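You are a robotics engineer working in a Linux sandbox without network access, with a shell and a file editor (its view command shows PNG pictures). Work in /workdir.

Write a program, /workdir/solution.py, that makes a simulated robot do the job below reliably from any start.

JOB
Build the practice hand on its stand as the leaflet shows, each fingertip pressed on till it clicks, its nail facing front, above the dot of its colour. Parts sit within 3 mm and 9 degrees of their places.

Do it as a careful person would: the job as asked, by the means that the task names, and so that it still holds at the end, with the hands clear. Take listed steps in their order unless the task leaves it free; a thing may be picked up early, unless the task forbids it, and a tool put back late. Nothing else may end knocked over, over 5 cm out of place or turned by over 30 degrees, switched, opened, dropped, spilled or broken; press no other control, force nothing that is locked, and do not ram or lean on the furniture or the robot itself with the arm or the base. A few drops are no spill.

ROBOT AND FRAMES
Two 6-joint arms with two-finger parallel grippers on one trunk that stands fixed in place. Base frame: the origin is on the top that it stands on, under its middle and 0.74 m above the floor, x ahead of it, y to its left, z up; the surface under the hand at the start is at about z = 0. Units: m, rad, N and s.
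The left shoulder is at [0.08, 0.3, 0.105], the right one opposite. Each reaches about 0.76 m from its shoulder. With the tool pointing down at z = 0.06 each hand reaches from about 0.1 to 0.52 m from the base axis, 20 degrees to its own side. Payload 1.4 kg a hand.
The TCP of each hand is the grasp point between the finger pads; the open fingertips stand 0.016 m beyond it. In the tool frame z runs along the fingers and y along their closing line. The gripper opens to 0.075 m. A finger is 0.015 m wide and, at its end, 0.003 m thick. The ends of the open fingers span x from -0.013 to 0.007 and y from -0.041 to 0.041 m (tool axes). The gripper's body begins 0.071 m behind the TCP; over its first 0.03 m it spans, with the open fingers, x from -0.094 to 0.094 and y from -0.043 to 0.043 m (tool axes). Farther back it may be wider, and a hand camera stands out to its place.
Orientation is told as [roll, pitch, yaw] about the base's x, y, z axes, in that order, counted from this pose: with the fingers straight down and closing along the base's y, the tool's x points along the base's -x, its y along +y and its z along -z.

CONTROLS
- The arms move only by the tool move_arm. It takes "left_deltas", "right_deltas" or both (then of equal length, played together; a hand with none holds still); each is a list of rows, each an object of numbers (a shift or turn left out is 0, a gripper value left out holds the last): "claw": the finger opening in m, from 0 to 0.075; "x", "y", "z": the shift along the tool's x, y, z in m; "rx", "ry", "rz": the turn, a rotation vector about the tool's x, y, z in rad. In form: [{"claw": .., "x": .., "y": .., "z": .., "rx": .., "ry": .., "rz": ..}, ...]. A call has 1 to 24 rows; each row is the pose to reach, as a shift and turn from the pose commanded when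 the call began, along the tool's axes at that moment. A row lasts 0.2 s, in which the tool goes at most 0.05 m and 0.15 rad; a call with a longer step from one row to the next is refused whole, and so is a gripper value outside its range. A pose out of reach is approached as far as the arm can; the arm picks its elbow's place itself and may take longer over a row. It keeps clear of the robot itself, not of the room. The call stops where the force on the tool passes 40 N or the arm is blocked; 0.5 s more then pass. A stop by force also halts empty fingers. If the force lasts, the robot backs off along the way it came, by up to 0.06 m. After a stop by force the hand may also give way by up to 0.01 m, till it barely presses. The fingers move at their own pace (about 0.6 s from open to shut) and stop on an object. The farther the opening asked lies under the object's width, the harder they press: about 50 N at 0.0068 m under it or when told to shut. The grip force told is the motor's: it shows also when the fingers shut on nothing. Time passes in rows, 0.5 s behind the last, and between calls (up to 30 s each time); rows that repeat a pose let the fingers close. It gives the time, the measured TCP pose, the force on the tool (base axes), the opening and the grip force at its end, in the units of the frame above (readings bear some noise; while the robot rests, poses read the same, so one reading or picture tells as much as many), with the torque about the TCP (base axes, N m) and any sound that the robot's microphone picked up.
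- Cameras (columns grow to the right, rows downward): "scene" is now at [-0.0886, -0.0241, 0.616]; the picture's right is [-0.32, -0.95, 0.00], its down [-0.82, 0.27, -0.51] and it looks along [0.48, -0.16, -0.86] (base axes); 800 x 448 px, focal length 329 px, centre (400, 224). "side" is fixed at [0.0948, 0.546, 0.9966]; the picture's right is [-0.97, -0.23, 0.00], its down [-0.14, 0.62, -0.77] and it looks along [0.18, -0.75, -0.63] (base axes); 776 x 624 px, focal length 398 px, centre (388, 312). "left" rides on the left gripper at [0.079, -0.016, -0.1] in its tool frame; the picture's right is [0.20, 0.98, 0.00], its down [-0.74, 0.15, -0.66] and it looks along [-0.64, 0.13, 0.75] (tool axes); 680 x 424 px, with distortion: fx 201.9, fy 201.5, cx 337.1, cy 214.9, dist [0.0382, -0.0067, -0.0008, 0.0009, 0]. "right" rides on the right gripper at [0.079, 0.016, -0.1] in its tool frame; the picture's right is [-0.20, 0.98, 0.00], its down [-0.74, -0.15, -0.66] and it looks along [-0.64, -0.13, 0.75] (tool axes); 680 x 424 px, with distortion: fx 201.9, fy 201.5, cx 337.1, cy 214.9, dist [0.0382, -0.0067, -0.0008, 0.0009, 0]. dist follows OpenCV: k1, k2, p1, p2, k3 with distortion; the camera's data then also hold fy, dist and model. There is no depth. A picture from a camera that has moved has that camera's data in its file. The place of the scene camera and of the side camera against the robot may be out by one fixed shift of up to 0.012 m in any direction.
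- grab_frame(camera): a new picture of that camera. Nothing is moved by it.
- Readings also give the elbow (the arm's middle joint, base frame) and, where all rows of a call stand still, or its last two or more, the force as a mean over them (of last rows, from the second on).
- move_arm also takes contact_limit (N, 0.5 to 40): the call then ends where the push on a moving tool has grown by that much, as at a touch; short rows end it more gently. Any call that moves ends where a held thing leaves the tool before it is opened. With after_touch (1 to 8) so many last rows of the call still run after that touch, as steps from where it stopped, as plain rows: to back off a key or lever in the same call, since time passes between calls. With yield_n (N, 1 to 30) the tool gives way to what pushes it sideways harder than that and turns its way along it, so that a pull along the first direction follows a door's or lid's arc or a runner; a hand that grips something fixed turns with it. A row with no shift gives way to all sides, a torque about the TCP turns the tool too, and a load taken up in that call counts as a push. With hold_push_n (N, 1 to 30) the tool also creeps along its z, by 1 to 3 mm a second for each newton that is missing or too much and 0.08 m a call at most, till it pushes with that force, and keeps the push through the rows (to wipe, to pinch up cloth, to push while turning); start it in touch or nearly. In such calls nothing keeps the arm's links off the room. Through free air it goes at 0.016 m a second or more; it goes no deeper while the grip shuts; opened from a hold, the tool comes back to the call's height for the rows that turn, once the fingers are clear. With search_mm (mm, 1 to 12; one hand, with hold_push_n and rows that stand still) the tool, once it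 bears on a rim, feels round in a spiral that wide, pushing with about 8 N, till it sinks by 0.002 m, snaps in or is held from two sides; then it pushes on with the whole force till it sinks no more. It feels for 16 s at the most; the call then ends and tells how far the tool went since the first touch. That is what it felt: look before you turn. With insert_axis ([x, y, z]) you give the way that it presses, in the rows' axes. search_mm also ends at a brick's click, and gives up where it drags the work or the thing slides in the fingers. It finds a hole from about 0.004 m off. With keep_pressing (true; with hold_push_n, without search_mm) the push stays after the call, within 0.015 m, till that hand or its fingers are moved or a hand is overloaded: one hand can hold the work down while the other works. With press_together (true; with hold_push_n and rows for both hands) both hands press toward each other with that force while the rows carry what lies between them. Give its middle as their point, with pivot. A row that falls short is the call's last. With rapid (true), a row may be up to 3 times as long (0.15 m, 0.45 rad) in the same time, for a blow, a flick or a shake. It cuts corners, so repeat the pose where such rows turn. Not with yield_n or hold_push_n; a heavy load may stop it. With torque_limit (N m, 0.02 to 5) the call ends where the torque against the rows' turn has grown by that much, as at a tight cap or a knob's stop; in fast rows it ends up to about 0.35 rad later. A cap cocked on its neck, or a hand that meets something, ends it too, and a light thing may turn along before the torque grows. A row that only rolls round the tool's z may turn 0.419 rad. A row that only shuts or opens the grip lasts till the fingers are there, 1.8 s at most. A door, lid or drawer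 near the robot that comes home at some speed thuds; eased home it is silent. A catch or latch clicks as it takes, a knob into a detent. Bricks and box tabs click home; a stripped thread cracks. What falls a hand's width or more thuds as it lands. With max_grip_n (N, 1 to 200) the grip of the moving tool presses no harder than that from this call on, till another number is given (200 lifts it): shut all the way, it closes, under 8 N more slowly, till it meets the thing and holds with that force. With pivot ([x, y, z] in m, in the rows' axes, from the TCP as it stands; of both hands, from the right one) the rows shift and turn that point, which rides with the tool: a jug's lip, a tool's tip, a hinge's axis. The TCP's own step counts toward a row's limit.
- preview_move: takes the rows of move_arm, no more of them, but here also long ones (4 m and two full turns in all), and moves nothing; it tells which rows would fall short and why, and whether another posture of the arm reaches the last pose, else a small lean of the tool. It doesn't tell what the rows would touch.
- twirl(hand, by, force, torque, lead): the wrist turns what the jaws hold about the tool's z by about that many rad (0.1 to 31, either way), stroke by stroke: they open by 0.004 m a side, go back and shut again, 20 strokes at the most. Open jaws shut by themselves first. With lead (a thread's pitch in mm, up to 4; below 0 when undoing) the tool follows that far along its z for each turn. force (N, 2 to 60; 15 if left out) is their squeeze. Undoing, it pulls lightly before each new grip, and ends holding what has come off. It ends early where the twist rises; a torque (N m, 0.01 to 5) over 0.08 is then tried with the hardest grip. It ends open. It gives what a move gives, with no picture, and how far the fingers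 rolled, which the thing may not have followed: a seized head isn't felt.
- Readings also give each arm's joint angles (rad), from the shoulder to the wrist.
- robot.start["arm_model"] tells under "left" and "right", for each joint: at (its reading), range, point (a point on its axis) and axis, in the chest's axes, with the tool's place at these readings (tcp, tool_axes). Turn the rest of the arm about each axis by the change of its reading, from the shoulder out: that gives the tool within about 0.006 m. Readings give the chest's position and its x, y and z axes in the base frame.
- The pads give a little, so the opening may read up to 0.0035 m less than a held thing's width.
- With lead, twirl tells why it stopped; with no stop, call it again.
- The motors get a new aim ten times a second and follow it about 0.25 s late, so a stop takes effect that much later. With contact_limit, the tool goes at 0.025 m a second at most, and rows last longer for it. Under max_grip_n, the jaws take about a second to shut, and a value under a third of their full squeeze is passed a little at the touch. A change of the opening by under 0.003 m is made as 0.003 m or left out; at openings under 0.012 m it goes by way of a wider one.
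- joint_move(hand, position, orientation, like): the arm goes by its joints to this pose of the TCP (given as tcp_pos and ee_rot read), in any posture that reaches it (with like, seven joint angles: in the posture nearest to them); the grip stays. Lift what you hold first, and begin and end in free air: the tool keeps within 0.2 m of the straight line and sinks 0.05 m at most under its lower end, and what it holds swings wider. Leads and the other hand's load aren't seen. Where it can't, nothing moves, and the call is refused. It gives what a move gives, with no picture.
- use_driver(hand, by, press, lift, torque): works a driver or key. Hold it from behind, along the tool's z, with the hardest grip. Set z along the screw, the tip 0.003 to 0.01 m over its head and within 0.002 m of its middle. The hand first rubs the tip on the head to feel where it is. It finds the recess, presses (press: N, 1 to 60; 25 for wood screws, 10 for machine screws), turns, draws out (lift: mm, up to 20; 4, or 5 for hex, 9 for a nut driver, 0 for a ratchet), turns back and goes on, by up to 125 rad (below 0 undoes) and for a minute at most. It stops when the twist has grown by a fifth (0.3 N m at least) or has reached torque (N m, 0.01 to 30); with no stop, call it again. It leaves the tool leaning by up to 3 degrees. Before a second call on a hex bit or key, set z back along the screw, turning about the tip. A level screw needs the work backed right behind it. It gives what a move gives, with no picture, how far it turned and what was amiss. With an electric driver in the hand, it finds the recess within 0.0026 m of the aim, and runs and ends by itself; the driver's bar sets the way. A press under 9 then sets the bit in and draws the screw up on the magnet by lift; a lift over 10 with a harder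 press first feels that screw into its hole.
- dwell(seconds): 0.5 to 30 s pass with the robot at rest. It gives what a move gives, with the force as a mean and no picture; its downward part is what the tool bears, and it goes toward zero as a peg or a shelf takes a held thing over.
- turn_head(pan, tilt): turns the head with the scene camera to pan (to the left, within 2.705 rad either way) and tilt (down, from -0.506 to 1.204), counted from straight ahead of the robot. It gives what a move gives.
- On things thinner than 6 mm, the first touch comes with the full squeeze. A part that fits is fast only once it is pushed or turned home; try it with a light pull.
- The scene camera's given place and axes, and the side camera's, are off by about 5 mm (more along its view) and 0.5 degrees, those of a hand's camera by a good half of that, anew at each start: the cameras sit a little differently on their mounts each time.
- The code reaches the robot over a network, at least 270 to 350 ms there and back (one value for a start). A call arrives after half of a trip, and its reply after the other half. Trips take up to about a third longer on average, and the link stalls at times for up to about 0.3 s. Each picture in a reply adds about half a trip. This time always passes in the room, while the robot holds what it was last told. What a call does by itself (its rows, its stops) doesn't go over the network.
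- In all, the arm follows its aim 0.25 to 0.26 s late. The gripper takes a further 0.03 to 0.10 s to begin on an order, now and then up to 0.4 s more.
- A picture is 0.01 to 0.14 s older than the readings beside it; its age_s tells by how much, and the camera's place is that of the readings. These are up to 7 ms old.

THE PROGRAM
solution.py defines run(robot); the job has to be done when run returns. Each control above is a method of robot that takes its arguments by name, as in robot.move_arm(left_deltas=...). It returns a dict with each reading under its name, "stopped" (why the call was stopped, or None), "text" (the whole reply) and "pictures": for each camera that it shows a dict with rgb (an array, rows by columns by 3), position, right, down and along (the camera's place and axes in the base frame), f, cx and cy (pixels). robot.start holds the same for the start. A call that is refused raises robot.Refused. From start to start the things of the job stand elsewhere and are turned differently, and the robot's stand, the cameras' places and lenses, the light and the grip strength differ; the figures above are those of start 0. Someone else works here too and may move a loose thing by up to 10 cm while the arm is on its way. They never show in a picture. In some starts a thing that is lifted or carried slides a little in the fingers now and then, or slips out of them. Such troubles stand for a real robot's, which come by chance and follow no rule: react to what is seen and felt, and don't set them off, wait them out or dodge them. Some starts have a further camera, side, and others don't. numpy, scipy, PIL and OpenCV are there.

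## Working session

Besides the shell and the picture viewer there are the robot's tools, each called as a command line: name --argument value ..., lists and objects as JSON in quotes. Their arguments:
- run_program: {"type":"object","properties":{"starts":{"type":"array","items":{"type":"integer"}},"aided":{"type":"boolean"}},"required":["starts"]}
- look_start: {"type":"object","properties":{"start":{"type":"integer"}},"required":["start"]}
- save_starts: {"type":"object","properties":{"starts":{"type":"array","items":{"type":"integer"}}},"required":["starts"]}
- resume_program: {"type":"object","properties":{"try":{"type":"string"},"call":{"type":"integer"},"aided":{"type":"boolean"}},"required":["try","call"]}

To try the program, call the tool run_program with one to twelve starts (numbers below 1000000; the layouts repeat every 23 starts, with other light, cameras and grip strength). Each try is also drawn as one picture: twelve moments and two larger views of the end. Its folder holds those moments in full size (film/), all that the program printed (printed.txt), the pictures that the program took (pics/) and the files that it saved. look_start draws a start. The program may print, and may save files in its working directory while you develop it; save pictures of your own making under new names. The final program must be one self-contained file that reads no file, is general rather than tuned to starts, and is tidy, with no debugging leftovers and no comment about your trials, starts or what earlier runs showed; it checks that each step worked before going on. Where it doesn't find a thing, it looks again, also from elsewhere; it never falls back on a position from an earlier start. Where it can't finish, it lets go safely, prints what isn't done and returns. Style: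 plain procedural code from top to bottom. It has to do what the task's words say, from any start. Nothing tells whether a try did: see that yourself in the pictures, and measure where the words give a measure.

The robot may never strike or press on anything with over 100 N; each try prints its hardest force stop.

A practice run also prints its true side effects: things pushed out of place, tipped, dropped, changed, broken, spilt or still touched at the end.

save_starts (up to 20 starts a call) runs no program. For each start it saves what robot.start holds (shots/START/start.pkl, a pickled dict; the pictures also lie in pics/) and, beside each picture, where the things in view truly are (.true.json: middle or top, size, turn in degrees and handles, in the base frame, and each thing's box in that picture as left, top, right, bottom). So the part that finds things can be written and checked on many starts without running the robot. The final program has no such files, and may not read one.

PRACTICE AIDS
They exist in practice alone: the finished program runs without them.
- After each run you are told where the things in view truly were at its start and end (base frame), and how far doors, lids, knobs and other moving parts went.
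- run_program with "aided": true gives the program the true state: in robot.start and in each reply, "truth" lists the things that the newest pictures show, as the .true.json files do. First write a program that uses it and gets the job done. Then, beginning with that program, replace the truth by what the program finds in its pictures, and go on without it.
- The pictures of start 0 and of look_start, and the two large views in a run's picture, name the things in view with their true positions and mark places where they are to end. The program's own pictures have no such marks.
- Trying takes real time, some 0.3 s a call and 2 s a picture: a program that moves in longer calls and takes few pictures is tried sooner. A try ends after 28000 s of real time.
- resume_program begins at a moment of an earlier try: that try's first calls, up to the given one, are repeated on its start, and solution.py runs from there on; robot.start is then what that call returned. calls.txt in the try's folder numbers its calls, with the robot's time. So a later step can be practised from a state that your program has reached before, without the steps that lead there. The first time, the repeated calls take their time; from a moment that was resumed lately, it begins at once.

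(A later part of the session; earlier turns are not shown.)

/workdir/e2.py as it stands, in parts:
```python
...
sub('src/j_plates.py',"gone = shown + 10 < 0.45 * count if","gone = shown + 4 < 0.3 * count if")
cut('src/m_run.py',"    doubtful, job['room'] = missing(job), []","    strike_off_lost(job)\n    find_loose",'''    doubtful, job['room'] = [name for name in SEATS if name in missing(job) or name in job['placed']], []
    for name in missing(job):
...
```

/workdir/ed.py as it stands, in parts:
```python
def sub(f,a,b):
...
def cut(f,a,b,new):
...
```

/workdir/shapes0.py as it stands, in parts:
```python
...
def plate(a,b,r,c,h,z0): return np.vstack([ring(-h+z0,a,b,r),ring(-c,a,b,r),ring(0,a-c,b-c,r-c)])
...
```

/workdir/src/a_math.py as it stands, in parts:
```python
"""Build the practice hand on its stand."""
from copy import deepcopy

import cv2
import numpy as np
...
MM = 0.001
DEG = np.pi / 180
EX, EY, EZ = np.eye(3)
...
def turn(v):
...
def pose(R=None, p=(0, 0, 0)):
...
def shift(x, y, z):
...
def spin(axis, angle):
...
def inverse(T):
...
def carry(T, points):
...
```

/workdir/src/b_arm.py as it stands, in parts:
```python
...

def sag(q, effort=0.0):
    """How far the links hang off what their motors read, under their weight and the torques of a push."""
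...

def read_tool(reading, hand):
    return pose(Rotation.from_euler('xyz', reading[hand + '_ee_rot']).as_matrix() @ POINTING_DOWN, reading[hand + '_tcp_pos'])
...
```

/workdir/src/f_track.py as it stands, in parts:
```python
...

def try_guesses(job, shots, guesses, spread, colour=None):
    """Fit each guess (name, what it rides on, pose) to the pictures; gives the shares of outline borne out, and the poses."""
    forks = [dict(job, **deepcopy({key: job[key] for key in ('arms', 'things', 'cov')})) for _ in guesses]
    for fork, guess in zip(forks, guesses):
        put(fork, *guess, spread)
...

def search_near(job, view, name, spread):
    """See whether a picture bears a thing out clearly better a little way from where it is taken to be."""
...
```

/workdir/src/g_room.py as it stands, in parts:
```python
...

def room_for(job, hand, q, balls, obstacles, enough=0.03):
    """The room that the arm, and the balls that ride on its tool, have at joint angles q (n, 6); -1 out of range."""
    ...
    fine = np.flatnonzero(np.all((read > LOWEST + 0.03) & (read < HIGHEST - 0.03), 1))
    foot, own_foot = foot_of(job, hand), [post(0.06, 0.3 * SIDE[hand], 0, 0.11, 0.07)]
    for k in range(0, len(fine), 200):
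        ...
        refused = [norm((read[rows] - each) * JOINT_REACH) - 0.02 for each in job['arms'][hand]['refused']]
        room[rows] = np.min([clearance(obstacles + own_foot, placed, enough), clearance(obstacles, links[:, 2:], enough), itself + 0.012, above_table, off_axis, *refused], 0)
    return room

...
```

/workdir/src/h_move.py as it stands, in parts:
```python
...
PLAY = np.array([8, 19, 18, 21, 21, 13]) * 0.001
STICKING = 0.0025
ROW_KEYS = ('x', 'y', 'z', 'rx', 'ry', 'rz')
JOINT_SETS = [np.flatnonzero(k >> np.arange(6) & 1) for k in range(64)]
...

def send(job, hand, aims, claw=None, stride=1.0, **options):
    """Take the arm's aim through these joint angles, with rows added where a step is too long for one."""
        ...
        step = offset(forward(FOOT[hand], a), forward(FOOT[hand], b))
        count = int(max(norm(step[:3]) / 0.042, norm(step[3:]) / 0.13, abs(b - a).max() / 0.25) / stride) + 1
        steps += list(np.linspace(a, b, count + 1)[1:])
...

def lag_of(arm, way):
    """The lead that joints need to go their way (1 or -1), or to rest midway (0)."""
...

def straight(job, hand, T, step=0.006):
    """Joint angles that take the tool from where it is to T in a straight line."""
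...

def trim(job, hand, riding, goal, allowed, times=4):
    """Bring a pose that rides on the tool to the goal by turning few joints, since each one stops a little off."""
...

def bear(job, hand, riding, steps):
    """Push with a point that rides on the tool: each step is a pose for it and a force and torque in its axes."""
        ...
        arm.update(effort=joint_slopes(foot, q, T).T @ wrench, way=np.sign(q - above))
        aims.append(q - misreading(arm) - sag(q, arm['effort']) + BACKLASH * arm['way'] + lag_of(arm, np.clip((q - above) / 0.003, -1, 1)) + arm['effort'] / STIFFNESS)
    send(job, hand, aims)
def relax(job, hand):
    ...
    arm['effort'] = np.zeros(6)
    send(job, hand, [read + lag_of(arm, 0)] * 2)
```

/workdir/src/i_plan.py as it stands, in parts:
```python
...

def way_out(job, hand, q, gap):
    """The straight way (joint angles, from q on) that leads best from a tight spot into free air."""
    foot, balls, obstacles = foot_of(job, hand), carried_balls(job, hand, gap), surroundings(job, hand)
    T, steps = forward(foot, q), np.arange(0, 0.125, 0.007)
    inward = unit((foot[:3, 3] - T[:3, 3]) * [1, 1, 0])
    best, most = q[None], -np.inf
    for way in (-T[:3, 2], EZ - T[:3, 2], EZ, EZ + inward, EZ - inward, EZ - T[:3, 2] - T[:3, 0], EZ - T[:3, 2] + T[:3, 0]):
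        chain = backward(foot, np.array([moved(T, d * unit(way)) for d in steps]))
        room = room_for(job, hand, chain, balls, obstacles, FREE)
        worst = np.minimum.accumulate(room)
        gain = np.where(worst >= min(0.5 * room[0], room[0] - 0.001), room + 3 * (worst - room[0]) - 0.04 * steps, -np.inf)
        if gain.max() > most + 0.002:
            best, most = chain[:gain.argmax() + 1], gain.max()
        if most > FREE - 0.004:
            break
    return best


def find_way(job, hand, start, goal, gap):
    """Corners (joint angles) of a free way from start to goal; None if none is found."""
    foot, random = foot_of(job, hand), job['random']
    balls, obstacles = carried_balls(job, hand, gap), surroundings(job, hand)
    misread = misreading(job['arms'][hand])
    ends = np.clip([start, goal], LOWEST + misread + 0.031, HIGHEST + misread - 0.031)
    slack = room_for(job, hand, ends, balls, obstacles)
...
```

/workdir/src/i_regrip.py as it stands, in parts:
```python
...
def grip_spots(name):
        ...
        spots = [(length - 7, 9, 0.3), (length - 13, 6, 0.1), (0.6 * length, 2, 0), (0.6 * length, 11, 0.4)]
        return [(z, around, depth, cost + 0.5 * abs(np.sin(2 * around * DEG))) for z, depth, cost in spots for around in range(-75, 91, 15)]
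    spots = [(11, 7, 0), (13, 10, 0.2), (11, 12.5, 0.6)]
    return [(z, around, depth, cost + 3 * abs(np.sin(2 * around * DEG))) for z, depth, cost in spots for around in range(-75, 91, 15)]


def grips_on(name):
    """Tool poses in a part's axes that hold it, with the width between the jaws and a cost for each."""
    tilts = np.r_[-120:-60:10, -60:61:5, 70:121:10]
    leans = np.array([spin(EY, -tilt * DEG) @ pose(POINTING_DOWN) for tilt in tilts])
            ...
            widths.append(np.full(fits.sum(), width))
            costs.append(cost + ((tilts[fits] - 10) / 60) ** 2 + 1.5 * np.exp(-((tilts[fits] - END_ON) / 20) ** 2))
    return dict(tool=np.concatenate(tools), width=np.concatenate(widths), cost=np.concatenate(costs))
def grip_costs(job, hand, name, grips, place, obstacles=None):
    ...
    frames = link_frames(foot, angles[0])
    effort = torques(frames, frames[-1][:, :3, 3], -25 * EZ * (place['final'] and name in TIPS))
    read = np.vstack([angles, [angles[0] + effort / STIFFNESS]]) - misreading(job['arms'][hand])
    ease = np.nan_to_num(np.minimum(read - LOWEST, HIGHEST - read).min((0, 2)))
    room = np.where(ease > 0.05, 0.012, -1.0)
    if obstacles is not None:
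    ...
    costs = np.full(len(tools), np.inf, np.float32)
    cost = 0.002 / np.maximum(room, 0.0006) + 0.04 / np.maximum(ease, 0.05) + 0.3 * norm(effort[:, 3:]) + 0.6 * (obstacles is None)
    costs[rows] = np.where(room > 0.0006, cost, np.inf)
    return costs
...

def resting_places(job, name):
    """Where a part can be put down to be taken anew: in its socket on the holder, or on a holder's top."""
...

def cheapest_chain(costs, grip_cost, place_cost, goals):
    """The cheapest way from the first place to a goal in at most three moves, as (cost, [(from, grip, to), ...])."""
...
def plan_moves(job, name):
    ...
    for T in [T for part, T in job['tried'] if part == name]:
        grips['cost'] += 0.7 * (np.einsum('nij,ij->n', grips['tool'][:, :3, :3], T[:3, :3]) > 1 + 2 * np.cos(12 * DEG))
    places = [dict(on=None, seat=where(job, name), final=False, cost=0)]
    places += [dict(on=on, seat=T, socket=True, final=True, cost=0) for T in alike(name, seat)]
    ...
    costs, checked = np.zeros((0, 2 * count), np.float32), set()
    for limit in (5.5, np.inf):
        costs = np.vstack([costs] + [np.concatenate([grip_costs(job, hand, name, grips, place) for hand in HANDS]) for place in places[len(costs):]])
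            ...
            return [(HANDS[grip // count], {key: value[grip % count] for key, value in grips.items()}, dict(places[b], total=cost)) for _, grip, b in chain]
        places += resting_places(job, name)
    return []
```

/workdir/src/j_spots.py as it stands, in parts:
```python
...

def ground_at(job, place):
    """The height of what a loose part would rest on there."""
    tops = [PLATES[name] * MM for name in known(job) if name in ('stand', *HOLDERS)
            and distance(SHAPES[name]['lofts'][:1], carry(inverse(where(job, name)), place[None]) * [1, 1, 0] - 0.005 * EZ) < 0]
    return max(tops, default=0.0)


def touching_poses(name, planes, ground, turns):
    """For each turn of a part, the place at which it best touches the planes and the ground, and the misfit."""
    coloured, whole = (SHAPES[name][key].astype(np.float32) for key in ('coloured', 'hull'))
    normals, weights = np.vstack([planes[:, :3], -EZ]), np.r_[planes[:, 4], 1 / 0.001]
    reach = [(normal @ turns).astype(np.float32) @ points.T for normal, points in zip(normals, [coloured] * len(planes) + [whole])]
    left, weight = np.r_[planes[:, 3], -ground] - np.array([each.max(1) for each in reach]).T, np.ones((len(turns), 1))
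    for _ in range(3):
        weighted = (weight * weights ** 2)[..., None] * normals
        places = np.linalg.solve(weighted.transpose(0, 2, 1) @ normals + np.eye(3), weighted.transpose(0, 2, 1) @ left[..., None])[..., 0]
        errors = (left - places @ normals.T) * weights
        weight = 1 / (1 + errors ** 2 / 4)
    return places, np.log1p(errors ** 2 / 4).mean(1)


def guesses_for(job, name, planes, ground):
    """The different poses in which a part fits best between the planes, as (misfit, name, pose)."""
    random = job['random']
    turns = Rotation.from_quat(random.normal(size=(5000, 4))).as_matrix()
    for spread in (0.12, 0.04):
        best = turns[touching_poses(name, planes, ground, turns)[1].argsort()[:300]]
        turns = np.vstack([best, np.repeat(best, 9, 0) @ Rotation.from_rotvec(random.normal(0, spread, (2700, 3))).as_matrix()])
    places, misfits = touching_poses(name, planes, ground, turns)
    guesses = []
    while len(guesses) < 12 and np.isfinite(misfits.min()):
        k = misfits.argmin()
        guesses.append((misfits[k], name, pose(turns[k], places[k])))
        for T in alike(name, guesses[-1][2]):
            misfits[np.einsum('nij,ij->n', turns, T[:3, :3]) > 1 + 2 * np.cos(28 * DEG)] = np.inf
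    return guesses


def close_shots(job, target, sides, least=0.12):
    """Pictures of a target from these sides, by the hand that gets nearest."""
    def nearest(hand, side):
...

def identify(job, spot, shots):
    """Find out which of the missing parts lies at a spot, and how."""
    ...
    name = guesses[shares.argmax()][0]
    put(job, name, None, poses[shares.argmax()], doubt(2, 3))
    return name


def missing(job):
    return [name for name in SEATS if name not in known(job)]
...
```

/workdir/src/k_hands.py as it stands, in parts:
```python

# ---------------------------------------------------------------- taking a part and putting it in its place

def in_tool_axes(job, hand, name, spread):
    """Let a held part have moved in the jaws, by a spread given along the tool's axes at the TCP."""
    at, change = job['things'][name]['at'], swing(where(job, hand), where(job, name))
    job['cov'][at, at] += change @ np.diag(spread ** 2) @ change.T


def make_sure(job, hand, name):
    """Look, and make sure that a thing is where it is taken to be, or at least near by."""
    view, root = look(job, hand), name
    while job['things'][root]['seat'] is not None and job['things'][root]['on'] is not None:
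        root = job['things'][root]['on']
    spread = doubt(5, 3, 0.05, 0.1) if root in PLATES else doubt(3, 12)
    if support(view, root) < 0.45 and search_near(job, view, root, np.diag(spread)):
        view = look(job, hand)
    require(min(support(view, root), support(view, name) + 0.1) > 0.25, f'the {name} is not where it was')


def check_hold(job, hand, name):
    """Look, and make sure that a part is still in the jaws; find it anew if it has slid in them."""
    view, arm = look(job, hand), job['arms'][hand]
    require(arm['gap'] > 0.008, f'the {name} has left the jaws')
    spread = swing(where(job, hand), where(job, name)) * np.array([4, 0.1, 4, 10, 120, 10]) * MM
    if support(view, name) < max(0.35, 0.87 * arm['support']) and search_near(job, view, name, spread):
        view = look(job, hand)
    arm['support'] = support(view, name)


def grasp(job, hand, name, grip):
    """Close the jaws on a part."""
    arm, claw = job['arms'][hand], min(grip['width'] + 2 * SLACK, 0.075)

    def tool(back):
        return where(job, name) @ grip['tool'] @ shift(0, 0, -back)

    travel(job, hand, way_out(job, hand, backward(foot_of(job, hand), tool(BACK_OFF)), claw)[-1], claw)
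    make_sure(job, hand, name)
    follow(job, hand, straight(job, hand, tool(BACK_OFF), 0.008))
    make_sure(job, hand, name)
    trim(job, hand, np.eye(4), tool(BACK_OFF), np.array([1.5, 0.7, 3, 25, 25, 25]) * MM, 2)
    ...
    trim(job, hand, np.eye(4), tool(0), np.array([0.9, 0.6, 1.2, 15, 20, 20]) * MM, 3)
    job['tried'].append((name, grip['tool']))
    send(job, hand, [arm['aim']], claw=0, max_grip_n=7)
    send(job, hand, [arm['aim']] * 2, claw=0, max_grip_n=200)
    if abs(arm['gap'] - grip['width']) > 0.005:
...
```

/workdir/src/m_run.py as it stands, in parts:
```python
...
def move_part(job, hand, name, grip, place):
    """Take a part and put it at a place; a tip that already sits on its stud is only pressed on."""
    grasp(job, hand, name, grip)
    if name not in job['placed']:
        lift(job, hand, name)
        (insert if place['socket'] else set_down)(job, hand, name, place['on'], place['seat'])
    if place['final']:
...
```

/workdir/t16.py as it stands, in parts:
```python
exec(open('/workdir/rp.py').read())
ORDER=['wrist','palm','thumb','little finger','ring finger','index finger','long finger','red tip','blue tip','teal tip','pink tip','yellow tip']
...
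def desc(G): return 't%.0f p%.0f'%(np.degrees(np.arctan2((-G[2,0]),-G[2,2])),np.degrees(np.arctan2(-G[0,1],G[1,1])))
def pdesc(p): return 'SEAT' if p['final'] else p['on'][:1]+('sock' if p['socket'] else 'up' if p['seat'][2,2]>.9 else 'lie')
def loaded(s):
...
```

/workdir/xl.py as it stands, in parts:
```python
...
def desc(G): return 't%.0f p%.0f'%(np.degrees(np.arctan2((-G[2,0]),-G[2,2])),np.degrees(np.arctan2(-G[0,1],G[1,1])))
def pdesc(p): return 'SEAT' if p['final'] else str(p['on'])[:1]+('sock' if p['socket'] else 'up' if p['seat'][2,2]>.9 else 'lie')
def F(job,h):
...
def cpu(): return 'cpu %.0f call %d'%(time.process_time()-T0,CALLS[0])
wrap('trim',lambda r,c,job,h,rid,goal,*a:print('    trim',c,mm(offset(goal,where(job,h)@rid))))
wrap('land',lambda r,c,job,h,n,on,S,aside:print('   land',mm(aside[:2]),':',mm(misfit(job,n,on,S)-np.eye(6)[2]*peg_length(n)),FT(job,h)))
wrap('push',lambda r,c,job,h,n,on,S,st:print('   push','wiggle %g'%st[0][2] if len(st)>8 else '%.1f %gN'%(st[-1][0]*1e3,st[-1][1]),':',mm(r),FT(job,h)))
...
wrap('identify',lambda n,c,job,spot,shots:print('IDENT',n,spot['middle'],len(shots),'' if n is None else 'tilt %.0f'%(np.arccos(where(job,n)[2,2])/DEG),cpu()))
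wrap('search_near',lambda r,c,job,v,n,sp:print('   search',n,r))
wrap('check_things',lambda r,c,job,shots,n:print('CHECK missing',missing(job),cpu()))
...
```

```bash
cd /workdir && cp old/stub_full.py solution.py && rm -rf old/src_036 && cp -r src old/src_036 && cat > e1.py <<'EOF'
from ed import *
cut('src/b_arm.py','def sag(q','def read_tool','''def loads(q):
    """The torque of the arm's weight about each joint."""
    frames = link_frames(np.eye(4), q)
    return sum(torques(frames, frames[k][..., :3, :3] @ middle + frames[k][..., :3, 3], -9.81 * mass * EZ) * (np.arange(6) <= k)
               for k, middle, mass in MASSES)


def sag(q, effort=0.0):
    """How far the links hang off what their motors read, under their weight and the torques of a push."""
    load = loads(q) - effort
    return FLEX * load + DROOP * np.tanh(load / 0.1)


''')
# ---- moving
sub('src/h_move.py',"STICKING = 0.0025\n","SHOULDER = np.eye(6)[1]\n")
cut('src/h_move.py','def lag_of','def straight','''def lag_of(arm, way, q):
    """The lead that joints need to go their way (1 or -1), or to rest midway (0); the shoulder's grows with its load."""
    return arm['lag'].mean(0) + way * np.diff(arm['lag'], axis=0)[0] / 2 * (1 + SHOULDER * (0.095 * abs(loads(q)) - 0.58))


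def sticking(q):
    """How far each joint may stop from where it is sent."""
    return 0.0025 * np.maximum(1, 0.33 * loads(q)[1] * np.array([0, 1, 1, 0, 0, 0]))


def slop_at(q):
    """How far off in height the tool may stop."""
    return sticking(q)[1] * norm(forward(np.eye(4), q)[:2, 3])


def follow(job, hand, path, claw=None, in_free_air=True):
    """Take the links through these angles and leave them at rest."""
    arm, path = job['arms'][hand], np.array(path)
    require(np.isfinite(path).all(), 'a pose is out of reach')
    last, going, way, aims = joints_of(job, hand), np.zeros(6), arm['way'], []
    for q, read in zip(path, path - misreading(arm) - sag(path)):
        moving = (abs(q - last) > 0.0008) | (np.sign(q - last) == going)
        going, last = np.where(moving, np.sign(q - last), going), np.where(moving, q, last)
        way = np.where(going == 0, way, going)
        wanted = read + BACKLASH * way
        aims.append(wanted + lag_of(arm, going, q))
    arm.update(way=way, effort=np.zeros(6))
    send(job, hand, aims + aims[-1:] * 2 + [wanted + lag_of(arm, 0, last)], claw)
    short = np.clip(wanted - arm['read'], -0.008, 0.008) * in_free_air
    arm['lag'] += 0.4 * short * np.array([going < 0, going > 0])
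    arm['lag'] = np.clip(arm['lag'], PLAY * [[-2.0], [0.1]], PLAY * [[-0.1], [2.0]])


''')
sub('src/h_move.py',"def send(job, hand, aims, claw=None, stride=1.0, **options):","def send(job, hand, aims, claw=None, **options):")
sub('src/h_move.py',"abs(b - a).max() / 0.25) / stride) + 1","abs(b - a).max() / 0.25)) + 1")
cut('src/h_move.py','def trim','def bear','''def trim(job, hand, riding, goal, allowed, times=4, drift=np.zeros(6)):
    """Bring a pose that rides on the tool to the goal by turning few joints, since each one stops a little off.
    Where it stands too high, it is counted on to drift by so much for each metre as it comes down."""
    scale = (np.eye(6) + np.outer(drift, np.eye(6)[2])) / allowed[:, None]
    for _ in range(times):
        q, T = joints_of(job, hand), where(job, hand) @ riding
        error, slopes = scale @ offset(T, goal), scale @ joint_slopes(foot_of(job, hand), q, T)
        best, least, scatter = np.zeros(6), error @ error - 1, ((0.7 * sticking(q) * slopes) ** 2).sum(0)
        for joints in JOINT_SETS[1:]:
            change = np.zeros(6)
            change[joints] = np.linalg.lstsq(slopes[:, joints], error, rcond=None)[0]
            left = norm(error - slopes @ change) ** 2 + scatter[joints].sum() + (norm(change) / 0.05) ** 2
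            if left < least:
                best, least = change, left
        if not best.any():
            return
        follow(job, hand, [q + best])


''')
sub('src/h_move.py',"lag_of(arm, np.clip((q - above) / 0.003, -1, 1)) + arm['effort'] / STIFFNESS)","lag_of(arm, np.clip((q - above) / 0.003, -1, 1), q) + arm['effort'] / STIFFNESS)")
sub('src/h_move.py',"[read + lag_of(arm, 0)] * 2","[read + lag_of(arm, 0, read)] * 2")
# ---- room
cut('src/g_room.py','def room_for','    foot, own_foot','''def ease_at(job, hand, q):
    """How far the joints are from the ends of their ranges."""
    read = q - misreading(job['arms'][hand])
    return np.nan_to_num(np.minimum(read - LOWEST, HIGHEST - read).min(-1))


def room_for(job, hand, q, balls, obstacles, enough=0.03):
    """The room that the arm, and the balls that ride on its tool, have at joint angles q (n, 6); -1 out of range."""
    room, ease, read = np.full(len(q), -1.0), ease_at(job, hand, q), q - misreading(job['arms'][hand])
    fine = np.flatnonzero(ease > 0.005)
''')
sub('src/g_room.py',"""        room[rows] = np.min([clearance(obstacles + own_foot, placed, enough), clearance(obstacles, links[:, 2:], enough), itself + 0.012, above_table, off_axis, *refused], 0)
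""","""        around = clearance(obstacles + own_foot, placed, enough), clearance(obstacles, links[:, 2:], enough)
        room[rows] = np.min([*around, itself + 0.012, above_table, off_axis, 0.9 * ease[rows], *refused], 0)
""")
# ---- ways
cut('src/i_plan.py','def way_out','def find_way','''def way_out(job, hand, q, gap):
    """The way (joint angles, from q on) that leads best from a tight spot into free air, in up to three legs."""
    foot, balls, obstacles = foot_of(job, hand), carried_balls(job, hand, gap), surroundings(job, hand)
    chain, steps, (out, across, _) = q[None], np.arange(0, 0.125, 0.007), turn(EZ * q[0]).T
    for _ in range(3):
        T, best, most = forward(foot, chain[-1]), chain[-1:], -np.inf
        back, side = -T[:3, 2], T[:3, 0]
        for pitch, way in product((0, 2.5, -2.5), (back, EZ + back, EZ, EZ - out, EZ + out, EZ + back - side, EZ + back + side, side, -side)):
            leg = backward(foot, np.array([pose(turn(across * pitch * d) @ T[:3, :3], T[:3, 3] + d * unit(way)) for d in steps]))
            room = room_for(job, hand, leg, balls, obstacles, FREE)
            worst = np.minimum.accumulate(room)
            gain = np.where(worst >= min(0.5 * room[0], room[0] - 0.001), room + 3 * (worst - room[0]) - 0.04 * steps, -np.inf)
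            if gain.max() > most + 0.002:
                best, most = leg[:gain.argmax() + 1], gain.max()
            if most > FREE - 0.006:
                return np.vstack([chain, best[1:]])
        chain = np.vstack([chain, best[1:]])
        if len(best) == 1:
            break
    return chain


''')
sub('src/i_plan.py',"LOWEST + misread + 0.031, HIGHEST + misread - 0.031","LOWEST + misread + 0.01, HIGHEST + misread - 0.01")
sub('src/a_math.py',"from copy import deepcopy\n","from copy import deepcopy\nfrom itertools import product\n")
open('src/i_plan.py','a').write('''

def come_near(job, hand, T, gap, claw=None):
    """Travel to the free air nearest to a tool pose; gives the rest of the way, counted from that pose's joint angles."""
    chain = way_out(job, hand, backward(foot_of(job, hand), T), gap)
    travel(job, hand, chain[-1], claw)
    return chain[::-1] - chain[0]
''')
# ---- grips and places
sub('src/i_regrip.py',"""        return [(z, around, depth, cost + 0.5 * abs(np.sin(2 * around * DEG))) for z, depth, cost in spots for around in range(-75, 91, 15)]
    spots = [(11, 7, 0), (13, 10, 0.2), (11, 12.5, 0.6)]
    return [(z, around, depth, cost + 3 * abs(np.sin(2 * around * DEG))) for z, depth, cost in spots for around in range(-75, 91, 15)]
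""","""    else:
        spots = [(11, 7, 0), (13, 10, 0.2), (11, 12.5, 0.6)]
    return [(z, around, depth, cost) for z, depth, cost in spots for around in range(-75, 91, 15)]


def skew_of(tools):
    """How far the jaws close askew on a part's oval, which may turn it: from 0 to 1."""
    return 2 * abs(tools[..., 0, 1] * tools[..., 1, 1])
""")
sub('src/i_regrip.py',"costs.append(cost + ((tilts","costs.append(cost + 0.6 * skew_of(each[fits]) + ((tilts")
cut('src/i_regrip.py',"    effort = torques(frames","    room = np.where","""    pressed = place['final'] and name in TIPS
    effort = torques(frames, frames[-1][:, :3, 3], -25 * EZ * pressed)
    ease = ease_at(job, hand, np.vstack([angles, [angles[0] + effort / STIFFNESS]])).min(0)
""")
sub('src/i_regrip.py',"""    cost = 0.002 / np.maximum(room, 0.0006) + 0.04 / np.maximum(ease, 0.05) + 0.3 * norm(effort[:, 3:]) + 0.6 * (obstacles is None)
""","""    cost = 0.002 / np.maximum(room, 0.0006) + 0.04 / np.maximum(ease, 0.05) + 0.6 * (obstacles is None)
    cost += 0.3 * norm(effort[:, 3:]) + 5 * pressed * skew_of(grips['tool'][rows]) + 2.5 * place['socket'] * np.maximum(1.2 - angles[0, :, 2], 0)
""")
cut('src/i_regrip.py','def resting_places','def cheapest_chain','''def ground_at(job, place):
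    """The height of what a loose part would rest on there."""
    tops = [PLATES[name] * MM for name in known(job) if name in ('stand', *HOLDERS)
            and distance(SHAPES[name]['lofts'][:1], carry(inverse(where(job, name)), place[None]) * [1, 1, 0] - 0.005 * EZ) < 0]
    return max(tops, default=0.0)


def height_of(job, name, T):
    """How far a part at pose T is above the table or a plate."""
    points = carry(T, SHAPES[name]['hull'])
    lowest = points[points[:, 2].argmin()]
    return lowest[2] - ground_at(job, lowest)


def is_upright(name, T):
    return T[2, 2] > np.cos((3 if name == 'wrist' else 14) * DEG)


def free_spot(job, name, span):
    """A level spot with this much room around it, picked at random on a holder or between the plates; None if it has less."""
    random, plates = job['random'], [where(job, plate) for plate in ('stand', *HOLDERS)]
    on_holder = carry(plates[random.integers(1, 3)], random.uniform(-1, 1, 3) * [0.1 - span, 0.12 - span, 0])
    spot = on_holder if random.random() < 0.6 else random.dirichlet([1, 1, 1]) @ [carry(T, random.uniform(-0.1, 0.1, 3)) for T in plates]
    grounds = {ground_at(job, spot + span * turn(EZ * angle)[0]) for angle in np.arange(8) * np.pi / 4}
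    spot = np.r_[spot[:2], max(grounds)]
    stores = np.array([(where(job, on) @ T)[:3, 3] for on, T in STORES.values()])
    things = [each for hand in HANDS for each in surroundings(job, hand, [name, *HOLDERS])]
    room = min(norm(stores - spot).min() - span - 0.008, clearance(things, np.r_[spot, span][None, None])[0])
    return spot if len(grounds) == 1 and room > 0.005 and sample(job['clutter'], spot[None, :2] / CELL + 50)[0] < 0.002 else None


def resting_places(job, name, rested):
    """Some places where a part can be left to be taken anew: in its socket on the holder, standing, or lying as it once rested."""
    places = [dict(on=STORES[name][0], seat=STORES[name][1] @ spin(EZ, half), socket=True, cost=3) for half in (0, np.pi) if name not in TIPS]
    attitudes = [(np.eye(3), 2 if name in TIPS else 6 if name in FINGERS else 4 if name == 'palm' else 2.5)]
    attitudes += [(rested[:3, :3], 2.5)] * int(abs(rested[2, 2]) < 0.2)
    for R, cost in attitudes * 30:
        outline = SHAPES[name]['hull'] @ R.T
        middle = (outline.min(0) + outline.max(0)) / 2 * [1, 1, 0] + outline[:, 2].min() * EZ
        spot = free_spot(job, name, norm((outline - middle)[:, :2]).max() + 0.01)
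        for yaw in (np.arange(3) + job['random'].random()) * 120 * DEG if spot is not None else ():
            places.append(dict(on=None, seat=shift(*spot) @ spin(EZ, yaw) @ pose(R, -middle), socket=False, cost=cost + 0.5 * (spot[2] == 0)))
    return [dict(place, final=False) for place in places]


''')
sub('src/i_regrip.py',"grips['cost'] += 0.7 * (","grips['cost'] += 1.0 * (")
sub('src/i_regrip.py',"dict(on=None, seat=where(job, name), final=False, cost=0)","dict(on=None, seat=where(job, name), socket=False, final=False, cost=0)")
sub('src/i_regrip.py',"for limit in (5.5, np.inf):","for limit in (5.5, 10, 13, 16, np.inf, np.inf):")
sub('src/i_regrip.py',"places += resting_places(job, name)","places += resting_places(job, name, places[0]['seat'])")
cut('src/j_spots.py','def ground_at','def touching_poses','')
sub('src/j_spots.py',"""    put(job, name, None, poses[shares.argmax()], doubt(2, 3))
    return name
""","""    put(job, name, None, poses[shares.argmax()], doubt(2, 3))
    if is_upright(name, where(job, name)):
        settle(job, name)
    return name
""")
sub('src/j_spots.py',"def identify(job",'''def settle(job, name):
    """A part that stands loose is plumb, and on the ground."""
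    loosen(job, name, doubt(0, 0, tilt=6, height=2))
    for _ in range(2):
        T = where(job, name)
        middle = shift(*carry(T, SHAPES[name]['centre']))
        slopes = slopes_of(job, name, middle @ shift(0, 0, 0))[2:5]
        correct(job, slopes, np.r_[-height_of(job, name, T), np.cross(T[:3, 2], EZ)[:2]], np.diag(doubt(0, 0, tilt=0.5, height=0.4)[2:5] ** 2))


def identify(job''')
# ---- tracking
cut('src/f_track.py',"def try_guesses","    for fork, guess in zip(forks, guesses):",'''def fork_of(job):
    return dict(job, **deepcopy({key: job[key] for key in ('arms', 'things', 'cov')}))


def try_guesses(job, shots, guesses, spread, colour=None):
    """Fit each guess (name, what it rides on, pose) to the pictures; gives the shares of outline borne out, and the poses."""
    forks = [fork_of(job) for _ in guesses]
''')
cut('src/f_track.py',"def search_near",None,'''def stir(job, name, frame, spread):
    """Let a thing have moved, by a spread that is given in the axes of a frame."""
    at, change = job['things'][name]['at'], swing(frame, where(job, name)) * spread
    job['cov'][at, at] += change @ change.T


def search_near(job, view, name, frame, spread):
    """See whether a picture bears a thing out clearly better a little way from where it is taken to be."""
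    fork, trial = fork_of(job), dict(view)
    stir(fork, name, frame, spread)
    fit_view(fork, trial, [name], 14)
    if name in trial['lines'] and len(trial['lines'][name]['uv']) > 25:
        before, after = (np.array([len(each['lines'][name]['uv']), each['lines'][name]['weight'].sum()]) for each in (view, trial))
        if share_of(after) > 1.12 * share_of(before) + 1.1 / np.sqrt(after[0]):
            job['things'][name]['pose'] = fork['things'][name]['pose']
            stir(job, name, frame, spread / 3)
            return True
    return False
''')
EOF
python3 e1.py && python3 - <<'EOF'
import sys; sys.path.insert(0,'/workdir')
from ed import *
sub('src/j_spots.py',"""        middle = shift(*carry(T, SHAPES[name]['centre']))
        slopes = slopes_of(job, name, middle @ shift(0, 0, 0))[2:5]
""","""        slopes = slopes_of(job, name, shift(*T[:3, 3]))[2:5]
""")
open('/workdir/src/k_hands.py','w').write('''

# ---------------------------------------------------------------- taking a part

def in_jaws(job, hand, name, spread):
    """Let a held part have moved in the jaws, by millimetres and milliradians in the tool's axes."""
    stir(job, name, where(job, hand), np.array(spread) * MM)


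def make_sure(job, hand, name):
    """Look, and make sure that a thing is where it is taken to be, or at least near by."""
    view, root = look(job, hand), name
    while job['things'][root]['on'] is not None:
        root = job['things'][root]['on']
    spread = doubt(5, 3, 0.05, 0.1) if root in PLATES else doubt(3, 12, 0.5, 0.2)
    if support(view, root) < 0.45 and search_near(job, view, root, shift(*where(job, root)[:3, 3]), spread):
        view = look(job, hand)
    require(min(support(view, root), support(view, name) + 0.1) > 0.25, f'the {name} is not where it was')


def check_hold(job, hand, name):
    """Look, and make sure that a part is still in the jaws; find it anew if it has slid in them."""
    view, arm = look(job, hand), job['arms'][hand]
    require(arm['gap'] > 0.008, f'the {name} has left the jaws')
    if support(view, name) < max(0.35, 0.87 * arm['support']) and search_near(job, view, name, where(job, hand), np.array([4, 0.1, 4, 8, 70, 8]) * MM):
        view = look(job, hand)
    arm['support'] = support(view, name)


def grasp(job, hand, name, grip):
    """Close the jaws on a part."""
    arm, claw = job['arms'][hand], min(grip['width'] + 2 * SLACK, 0.075)

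    def tool(back):
        return where(job, name) @ grip['tool'] @ shift(0, 0, -back)

    rest = come_near(job, hand, tool(BACK_OFF), claw, claw)
    make_sure(job, hand, name)
    follow(job, hand, backward(foot_of(job, hand), tool(BACK_OFF)) + rest)
    make_sure(job, hand, name)
    trim(job, hand, np.eye(4), tool(BACK_OFF), np.array([1.5, 0.7, 3, 25, 25, 25]) * MM, 2)
    follow(job, hand, straight(job, hand, tool(0)))
    look(job, hand)
    trim(job, hand, np.eye(4), tool(0), np.array([0.9, 0.6, 1.2, 15, 20, 20]) * MM, 3)
    send(job, hand, [arm['aim']], claw=0, max_grip_n=7)
    send(job, hand, [arm['aim']] * 2, claw=0, max_grip_n=200)
    if abs(arm['gap'] - grip['width']) > 0.005:
        back_away(job, hand, claw)
        require(False, f'the jaws did not close on the {name}')
    thing = job['things'][name]
    arm.update(holds=name, clicks=job['clicks'], grip=grip,
               haven=dict(on=thing['on'], seat=thing['pose'], socket=thing['on'] is not None, final=False, cost=0))
    hand_over(job, name, hand)
    in_jaws(job, hand, name, (0.4, 1.0, 0.4, 25, 15, 25))
    loosen(job, name, doubt(0, 8 * skew_of(grip['tool']) * (name in TIPS), 0))
    arm['support'] = support(look(job, hand), name)


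def lift(job, hand, name):
    height = peg_length(name) + 0.006 + 2 * slop_at(joints_of(job, hand))
    follow(job, hand, straight(job, hand, moved(where(job, hand), height * EZ), 0.003))
    in_jaws(job, hand, name, (0.3, 0.3, 0.3, 10, 15, 10))
    check_hold(job, hand, name)


def back_away(job, hand, claw):
    """Open the jaws and draw back."""
    arm = job['arms'][hand]
    relax(job, hand)
    send(job, hand, [arm['aim']] * 2, claw=claw)
    follow(job, hand, straight(job, hand, where(job, hand) @ shift(0, 0, -BACK_OFF), 0.005))


# ---------------------------------------------------------------- putting a part in its place

def carry_over(job, hand, name, on, seat, depth):
    """Bring the held part to a little above the mouth of a place."""
    gap = job['arms'][hand]['gap']

    def tool(above):
        return shift(0, 0, above) @ where(job, on) @ seat @ inverse(job['things'][name]['pose'])

    height = depth + 0.004 + 2.5 * slop_at(backward(foot_of(job, hand), tool(0)))
    require(np.isfinite(height), f'the place is out of reach as the gripper now holds the {name}')
    rest = come_near(job, hand, tool(height), gap)
    in_jaws(job, hand, name, (0.2, 0.1, 0.2, 4, 6, 4))
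    if on is not None:
        make_sure(job, hand, on)
    check_hold(job, hand, name)
    room = room_for(job, hand, backward(foot_of(job, hand), tool(0)[None]), gripper_balls(hand, gap), surroundings(job, hand))
    require(room > -0.0015, f'there is no room for the gripper as it now holds the {name}')
    follow(job, hand, backward(foot_of(job, hand), tool(height)) + rest)


def lead_of(name, seat):
    """The point with which a part comes down on a seat, with level axes, in the part's axes."""
    up = seat[2, :3]
    return pose(seat[:3, :3].T, (SHAPES[name]['hull'] @ up).min() * up)


def misfit(job, name, on, seat):
    """How far a part's leading end is from where it ends up, in the axes of what it goes on."""
    return offset(where(job, on) @ seat @ lead_of(name, seat), where(job, name) @ lead_of(name, seat))


def land(job, hand, name, on, seat, depth, play, aside=np.zeros(3)):
    """Hover over a place and lower the part to its mouth by the shoulder alone, which leaves the other joints still."""
    lead, slop = lead_of(name, seat), slop_at(joints_of(job, hand))
    for height in 0.0015 + slop * np.array([2.5, 1.8]):
        look(job, hand)
        goal = shift(*aside) @ where(job, on) @ seat @ lead @ shift(0, 0, depth + height)
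        sinking = joint_slopes(foot_of(job, hand), joints_of(job, hand), goal) @ SHOULDER
        lever, allowed = -sinking[2], np.array([play, play, 0.0005 + slop, 0.012, 0.012, 0.02])
        drift = sinking / lever * [1, 1, 0, 1, 1, 1]
        trim(job, hand, job['things'][name]['pose'] @ lead, nudged(goal, -(height + 0.001) * drift), allowed, drift=drift)
    now = misfit(job, name, on, seat)
    require(norm(now[3:5]) < 4 * DEG and job['arms'][hand]['gap'] > 0.008, f'the {name} is not held level over its place')
    for _ in range(2):
        q, turn_by = joints_of(job, hand), (now[2] - depth) / lever + max(0.004 / lever, 3 * lever / STIFFNESS[1])
        follow(job, hand, np.linspace(q, q + SHOULDER * turn_by, int(abs(turn_by) * lever / 0.004) + 2)[1:], in_free_air=False)
        now = misfit(job, name, on, seat)
        if now[2] < depth + 0.001:
            break
    return now[2]


def set_down(job, hand, name, on, seat):
    """Stand or lay the held part on the table or a holder's top."""
    seat = moved(seat, -height_of(job, name, where(job, on) @ seat) * EZ)
    carry_over(job, hand, name, on, seat, 0)
    require(land(job, hand, name, on, seat, 0, 0.002) < 0.006, f'the {name} does not come down')


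def slant_for(name):
    """A plumb push on a tip beside the wrist would tip the hand over: the share of it to add towards the wrist."""
    return -0.26 * (name == 'red tip')


def push(job, hand, name, on, seat, steps):
    """Push a held part down as it is now turned: each step is a height, a downward force, two sideways forces and a twist."""
    lead, slant = lead_of(name, seat), slant_for(name) * (on in FINGERS)
    end = where(job, on) @ seat @ lead @ spin(EZ, misfit(job, name, on, seat)[5])
    bear(job, hand, job['things'][name]['pose'] @ lead,
         [(end @ shift(0, 0, height), np.array([x + slant * down, y, -down, 0, 0, twist])) for height, down, x, y, twist in steps])
    return misfit(job, name, on, seat)


def slide_home(job, hand, name, on, seat, enough):
    """Ease a part from the mouth of its socket down towards its seat, wiggling where it catches; gives the height left."""
    now, wiggles = misfit(job, name, on, seat), [1.5, 2.5, 3.5, 5]
    while now[2] > enough and norm(now[:2]) < 0.004:
        before, low = now[2], max(now[2] - 0.005, -0.002)
        now = push(job, hand, name, on, seat, [((before + low) / 2, 1, 0, 0, 0)] + [(low, 2, 0, 0, 0)] * 2)
        if now[2] > max(enough, before - 0.0012):
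            if not wiggles:
                break
            force, low = wiggles.pop(0), now[2] - 0.003
            rounds = np.repeat([0, 180, 90, 270, 45, 225, 135, 315], 2) * DEG
            wiggle = [(low, 3, force * np.cos(t), force * np.sin(t), 0.1 * force * np.sin(2 * t + 1)) for t in rounds]
            now = push(job, hand, name, on, seat, wiggle + [(low, 3, 0, 0, 0)] * 2)
    return now[2]


def insert(job, hand, name, on, seat):
    """Put the held part into its socket, or a tip over its stud; where it misses, try beside that and turned."""
    depth, enough = peg_length(name), 0.006 if on in FINGERS else 0.0012
    tries = np.mgrid[-3:4, -1:2, -3:4].reshape(3, -1).T
    tries = tries[norm(tries * [1, 2.1, 1.05 if name in FINGERS else 2.3]).argsort()]
    for k, (ahead, across, twist) in enumerate([tries[0], *tries[:15]]):
        if k % 4 == 0:
            carry_over(job, hand, name, on, seat, depth)
        turned, closing = seat @ spin(EZ, 6.5 * twist * DEG), where(job, hand)[:3, 1] * [1, 1, 0]
        aside = 0.0014 * ahead * np.cross(EZ, closing) + 0.0011 * across * closing
        if land(job, hand, name, on, turned, depth, 0.00035, aside) < depth - 0.0015 and slide_home(job, hand, name, on, turned, enough) < enough:
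            return
        relax(job, hand)
        shake(job, on)
        in_jaws(job, hand, name, (0.3, 0.1, 0.3, 5, 15, 5))
        above = shift(0, 0, depth + 0.003 + 2.5 * slop_at(joints_of(job, hand)))
        follow(job, hand, straight(job, hand, above @ where(job, on) @ turned @ inverse(job['things'][name]['pose'])))
    require(False, f'the {name} does not go in')


def bring(job, hand, name, place):
    (insert if place['socket'] else set_down)(job, hand, name, place['on'], place['seat'])


def press(job, hand, name):
    """Press a tip on till it clicks, and push back sideways as the hand begins to lean."""
    (on, seat), clicks = SEATS[name], job['arms'][hand]['clicks']
    now, side = misfit(job, name, on, seat), np.zeros(2)
    for force in np.arange(5, 33, 1.5):
        if job['clicks'] == clicks:
            astray = now[:2] + 0.0005 * slant_for(name) * force * EX[:2]
            side = np.clip(side - 250 * astray, -0.25 * force, 0.25 * force)
            now = push(job, hand, name, on, seat, [(now[2] - 0.002, force, *side, 0)] * 3)
    require(job['clicks'] > clicks, f'the {name} does not click')


def let_go(job, hand, name, place):
    """Leave the held part at its place."""
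    arm = job['arms'][hand]
    if place['socket']:
        put(job, name, *(expected_place(job, name) if place['final'] else (place['on'], place['seat'], IN_SOCKET)))
        shake(job, place['on'])
    else:
        hand_over(job, name, None)
        loosen(job, name, doubt(1.5, 4))
        settle(job, name)
    arm['holds'] = None
    back_away(job, hand, arm['gap'] + 0.0008 + 2 * (LEEWAY if place['final'] else SLACK))
    make_sure(job, hand, name)


def put_aside(job, hand, name):
    """Bring the held part back to where it came from, or else to a free place; gives the place."""
    arm = job['arms'][hand]
    came_from, obstacles = where(job, arm['haven']['on']) @ arm['haven']['seat'], surroundings(job, hand)
    grip = dict(tool=inverse(job['things'][name]['pose'])[None], width=np.array([arm['gap']]))
    places = [arm['haven']] + resting_places(job, name, came_from)
    costs = np.array([place['cost'] + grip_costs(job, hand, name, grip, place, obstacles)[0] for place in places])
    for k in costs.argsort()[:3]:
        if arm['gap'] > 0.008 and np.isfinite(costs[k]) and attempt(bring, job, hand, name, places[k]):
            return places[k]
    if arm['gap'] > 0.008:
        job['things'][name]['pose'] = inverse(arm['grip']['tool'])
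        T = shift(0, 0, 0.004 + peg_length(name) * arm['haven']['socket']) @ came_from @ arm['grip']['tool']
        follow(job, hand, come_near(job, hand, T, arm['gap']) + backward(foot_of(job, hand), T))
    return dict(arm['haven'], socket=False)


def put_back(job, hand):
    """Get rid of a part that has not got home; a tip that has not clicked stays on its stud."""
    arm = job['arms'][hand]
    name, place = arm['holds'], arm['haven']
    if arm['gap'] > 0.008 and not place['final']:
        attempt(lift, job, hand, name)
        place = put_aside(job, hand, name)
    if arm['gap'] > 0.008:
        attempt(let_go, job, hand, name, place)
    else:
        forget(job, name)
        arm['holds'] = None
''')
cut('src/j_spots.py','def settle','def identify','''def settle(job, name):
    """A loose part rests on the ground, and is plumb if it stands."""
    rows = slice(2, 5 if is_upright(name, where(job, name)) else 3)
    loosen(job, name, doubt(0, 0, tilt=6) * (rows.stop == 5))
    for _ in range(2):
        T = where(job, name)
        error = np.r_[0, 0, -height_of(job, name, T), np.cross(T[:3, 2], EZ)]
        correct(job, slopes_of(job, name, shift(*T[:3, 3]))[rows], error[rows], np.diag(doubt(0.5, 0.6)[rows] ** 2))


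''')
sub('src/m_run.py',"""    grasp(job, hand, name, grip)
""","""    job['tried'].append((name, grip['tool']))
    grasp(job, hand, name, grip)
""")
sub('src/m_run.py',"(insert if place['socket'] else set_down)(job, hand, name, place['on'], place['seat'])","bring(job, hand, name, place)")
sub('xl.py',"lambda r,c,job,h,rid,goal,*a:","lambda r,c,job,h,rid,goal,*a,**k:")
sub('xl.py',"lambda r,c,job,h,n,on,S,aside:print('   land',mm(aside[:2]),':',mm(misfit(job,n,on,S)-np.eye(6)[2]*peg_length(n))","lambda r,c,job,h,n,on,S,depth,play,aside=np.zeros(3):print('   land',mm(aside[:2]),':',mm(misfit(job,n,on,S)-np.eye(6)[2]*depth)")
sub('xl.py',"lambda r,c,job,v,n,sp:","lambda r,c,job,v,n,fr,sp:")
sub('t16.py',"else p['on'][:1]+(","else str(p['on'])[:1]+(")
EOF
grep -n "'seat'\]" src/f_track.py src/j_*.py; grep -n "^def sample" -A12 src/c_sight.py; ls st | head -60 | tr '\n' ' '
```

```text
src/f_track.py:110:    while name in SEATS and job['things'][name]['seat'] is not None:
src/f_track.py:112:        thing['pose'] = nudged(thing['seat'], kept * offset(thing['seat'], thing['pose']))
127:def sample(image, uv):
128-    uv = uv.astype(np.float32)
129-    flat = uv.reshape(-1, 2)
130-    flat = np.pad(flat, ((0, -len(flat) % 1024 + 1024), (0, 0))).reshape(-1, 1024, 2)
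131-    got = cv2.remap(image, flat, None, cv2.INTER_LINEAR, borderMode=cv2.BORDER_REPLICATE)
132-    return got.reshape((-1,) + image.shape[2:])[:uv.size // 2].reshape(uv.shape[:-1] + image.shape[2:])
133-
134-
135-def edge_profiles(view, line, reach):
136-    """For each outline point, the steps of colour along its normal: their places (px) and how well they suit."""
137-    steps = np.arange(-reach - 3, reach + 3.25, 0.5)
138-    uv = line['uv'][:, None] + steps[:, None] * line['normal'][:, None]
139-    aside = line['normal'][:, None, ::-1] * [0.8, -0.8]
0.pkl 0b.pkl 1.pkl 10.pkl 10b.pkl 11.pkl 11b.pkl 12.pkl 12b.pkl 13.pkl 13b.pkl 14.pkl 14b.pkl 15.pkl 15b.pkl 16.pkl 16b.pkl 17.pkl 17b.pkl 18.pkl 18b.pkl 19.pkl 19b.pkl 1b.pkl 2.pkl 20.pkl 20b.pkl 21.pkl 21b.pkl 22.pkl 22b.pkl 2b.pkl 3.pkl 3b.pkl 4.pkl 4b.pkl 5.pkl 5b.pkl 6.pkl 6b.pkl 7.pkl 7b.pkl 8.pkl 8b.pkl 9.pkl 9b.pkl   File "/workdir/e1.py", line 136
    """How far the jaws close askew on a part's oval, which may turn it: from 0 to 1."""
                                             ^
SyntaxError: unterminated string literal (detected at line 136)
```

```bash
cd /workdir && python3 - <<'EOF'
s=open('e1.py').read()
a='''""","""    else:
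        spots = [(11, 7, 0)'''
b='''    return 2 * abs(tools[..., 0, 1] * tools[..., 1, 1])
""")'''
s=s.replace(a,a.replace('""","""','""",\'\'\'')).replace(b,b.replace('""")',"''')"))
open('e1.py','w').write(s)
EOF
python3 e1.py && echo ok; d=$(ls -td /tmp/bash_jobs.$UID/* | sed -n 2p); ls -la $d
```

```text
ok
total 2852
drwxr-xr-x 11 agent agent   4096 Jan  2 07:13 .
drwxr-xr-x 22 root  root    4096 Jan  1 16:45 ..
drwxr-xr-x  2 agent agent   4096 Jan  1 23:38 __pycache__
-rw-r--r--  1 agent agent  95516 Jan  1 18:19 armdata.pkl
-rw-r--r--  1 agent agent   1071 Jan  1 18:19 armfit.py
-rw-r--r--  1 agent agent   2017 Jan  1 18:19 armfit2.py
-rw-r--r--  1 agent agent   2826 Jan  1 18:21 armfit3.py
-rw-r--r--  1 agent agent   3974 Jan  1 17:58 ba.py
-rw-r--r--  1 agent agent  34951 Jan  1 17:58 ba0.pkl
-rw-r--r--  1 agent agent  47375 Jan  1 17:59 ba1.pkl
-rw-r--r--  1 agent agent 676843 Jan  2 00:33 body1.pkl
-rw-r--r--  1 agent agent   3079 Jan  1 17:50 calib.py
-rw-r--r--  1 agent agent   2621 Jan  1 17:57 calib2.py
-rw-r--r--  1 agent agent   6202 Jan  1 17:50 cams0.pkl
-rw-r--r--  1 agent agent   1292 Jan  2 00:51 cv.py
-rw-r--r--  1 agent agent   1279 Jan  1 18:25 dev.py
-rw-r--r--  1 agent agent   2833 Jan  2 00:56 dv.py
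-rw-r--r--  1 agent agent  14114 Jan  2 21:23 e1.py
-rw-r--r--  1 agent agent    551 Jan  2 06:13 e2.py
-rw-r--r--  1 agent agent    271 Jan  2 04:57 ed.py
-rw-r--r--  1 agent agent   1884 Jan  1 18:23 gripcams.pkl
-rw-r--r--  1 agent agent    276 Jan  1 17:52 gv.pkl
-rw-r--r--  1 agent agent   1727 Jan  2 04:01 lg.py
-rw-r--r--  1 agent agent   7038 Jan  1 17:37 lib0.py
-rw-r--r--  1 agent agent   2111 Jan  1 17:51 mkviews.py
-rw-r--r--  1 agent agent   1435 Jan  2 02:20 o1
-rw-r--r--  1 agent agent   1436 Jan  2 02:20 o2
drwxr-xr-x  4 agent agent   4096 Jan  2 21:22 old
-rw-r--r--  1 agent agent   7209 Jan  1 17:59 par.json
drwxr-xr-x  2 agent agent   4096 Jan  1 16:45 pics
-rw-r--r--  1 agent agent    173 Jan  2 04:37 pl.sh
-rw-r--r--  1 agent agent    634 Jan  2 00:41 rp.py
-rw-r--r--  1 agent agent   3122 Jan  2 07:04 rs.py
drwxr-xr-x 59 agent agent   4096 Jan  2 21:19 runs
-rw-r--r--  1 agent agent   6661 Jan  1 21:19 sba.py
-rw-r--r--  1 agent agent   4795 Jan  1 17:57 shapes0.py
drwxr-xr-x 33 agent agent   4096 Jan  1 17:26 shots
-rw-r--r--  1 agent agent    402 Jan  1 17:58 showpar.py
-rw-r--r--  1 agent agent    601 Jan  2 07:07 sl.py
-rw-r--r--  1 agent agent     52 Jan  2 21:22 solution.py
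drwxr-xr-x  2 agent agent   4096 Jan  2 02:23 src
drwxr-xr-x  2 agent agent   4096 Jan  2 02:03 st
drwxr-xr-x  3 agent agent   4096 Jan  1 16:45 start0
-rw-r--r--  1 agent agent   1085 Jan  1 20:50 sv.py
-rw-r--r--  1 agent agent 417856 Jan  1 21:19 sv1.pkl
-rw-r--r--  1 agent agent 401854 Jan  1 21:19 sv2.pkl
-rw-r--r--  1 agent agent 826822 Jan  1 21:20 sv_last.pkl
-rw-r--r--  1 agent agent    209 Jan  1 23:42 svv.py
-rw-r--r--  1 agent agent    320 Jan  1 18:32 t1.py
-rw-r--r--  1 agent agent    493 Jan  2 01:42 t10.py
-rw-r--r--  1 agent agent    697 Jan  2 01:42 t11.py
-rw-r--r--  1 agent agent   2966 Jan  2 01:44 t12.py
-rw-r--r--  1 agent agent    398 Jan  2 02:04 t13.py
-rw-r--r--  1 agent agent    524 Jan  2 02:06 t14.py
-rw-r--r--  1 agent agent    710 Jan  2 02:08 t15.py
-rw-r--r--  1 agent agent   1501 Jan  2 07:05 t16.py
-rw-r--r--  1 agent agent    686 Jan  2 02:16 t17.py
-rw-r--r--  1 agent agent    775 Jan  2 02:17 t18.py
-rw-r--r--  1 agent agent   1395 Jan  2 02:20 t19.py
-rw-r--r--  1 agent agent   1151 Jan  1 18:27 t2.py
-rw-r--r--  1 agent agent    654 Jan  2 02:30 t20.py
-rw-r--r--  1 agent agent   1029 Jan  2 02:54 t21.py
-rw-r--r--  1 agent agent    879 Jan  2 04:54 t22.py
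-rw-r--r--  1 agent agent    826 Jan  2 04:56 t23.py
-rw-r--r--  1 agent agent    819 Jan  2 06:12 t24.py
-rw-r--r--  1 agent agent   1369 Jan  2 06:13 t25.py
-rw-r--r--  1 agent agent    365 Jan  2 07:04 t26.py
-rw-r--r--  1 agent agent    804 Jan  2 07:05 t27.py
-rw-r--r--  1 agent agent    532 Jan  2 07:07 t28.py
-rw-r--r--  1 agent agent    311 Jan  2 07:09 t29.py
-rw-r--r--  1 agent agent   1407 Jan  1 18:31 t3.py
-rw-r--r--  1 agent agent    457 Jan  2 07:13 t30.py
-rw-r--r--  1 agent agent   1132 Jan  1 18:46 t4.py
-rw-r--r--  1 agent agent    637 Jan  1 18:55 t5.py
-rw-r--r--  1 agent agent    545 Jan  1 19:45 t6.py
-rw-r--r--  1 agent agent   1195 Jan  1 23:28 t7.py
-rw-r--r--  1 agent agent    795 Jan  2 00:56 t8.py
-rw-r--r--  1 agent agent   1399 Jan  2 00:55 t9.py
-rw-r--r--  1 agent agent    413 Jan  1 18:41 tl.py
-rw-r--r--  1 agent agent    351 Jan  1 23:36 truth.py
-rw-r--r--  1 agent agent    371 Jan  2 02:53 tv.py
drwxr-xr-x  2 agent agent   4096 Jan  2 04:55 v
-rw-r--r--  1 agent agent  13574 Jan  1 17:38 views0.pkl
-rw-r--r--  1 agent agent  29819 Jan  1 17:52 views1.pkl
-rw-r--r--  1 agent agent   6546 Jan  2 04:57 xl.py
-rw-r--r--  1 agent agent    662 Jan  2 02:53 zv.py
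```

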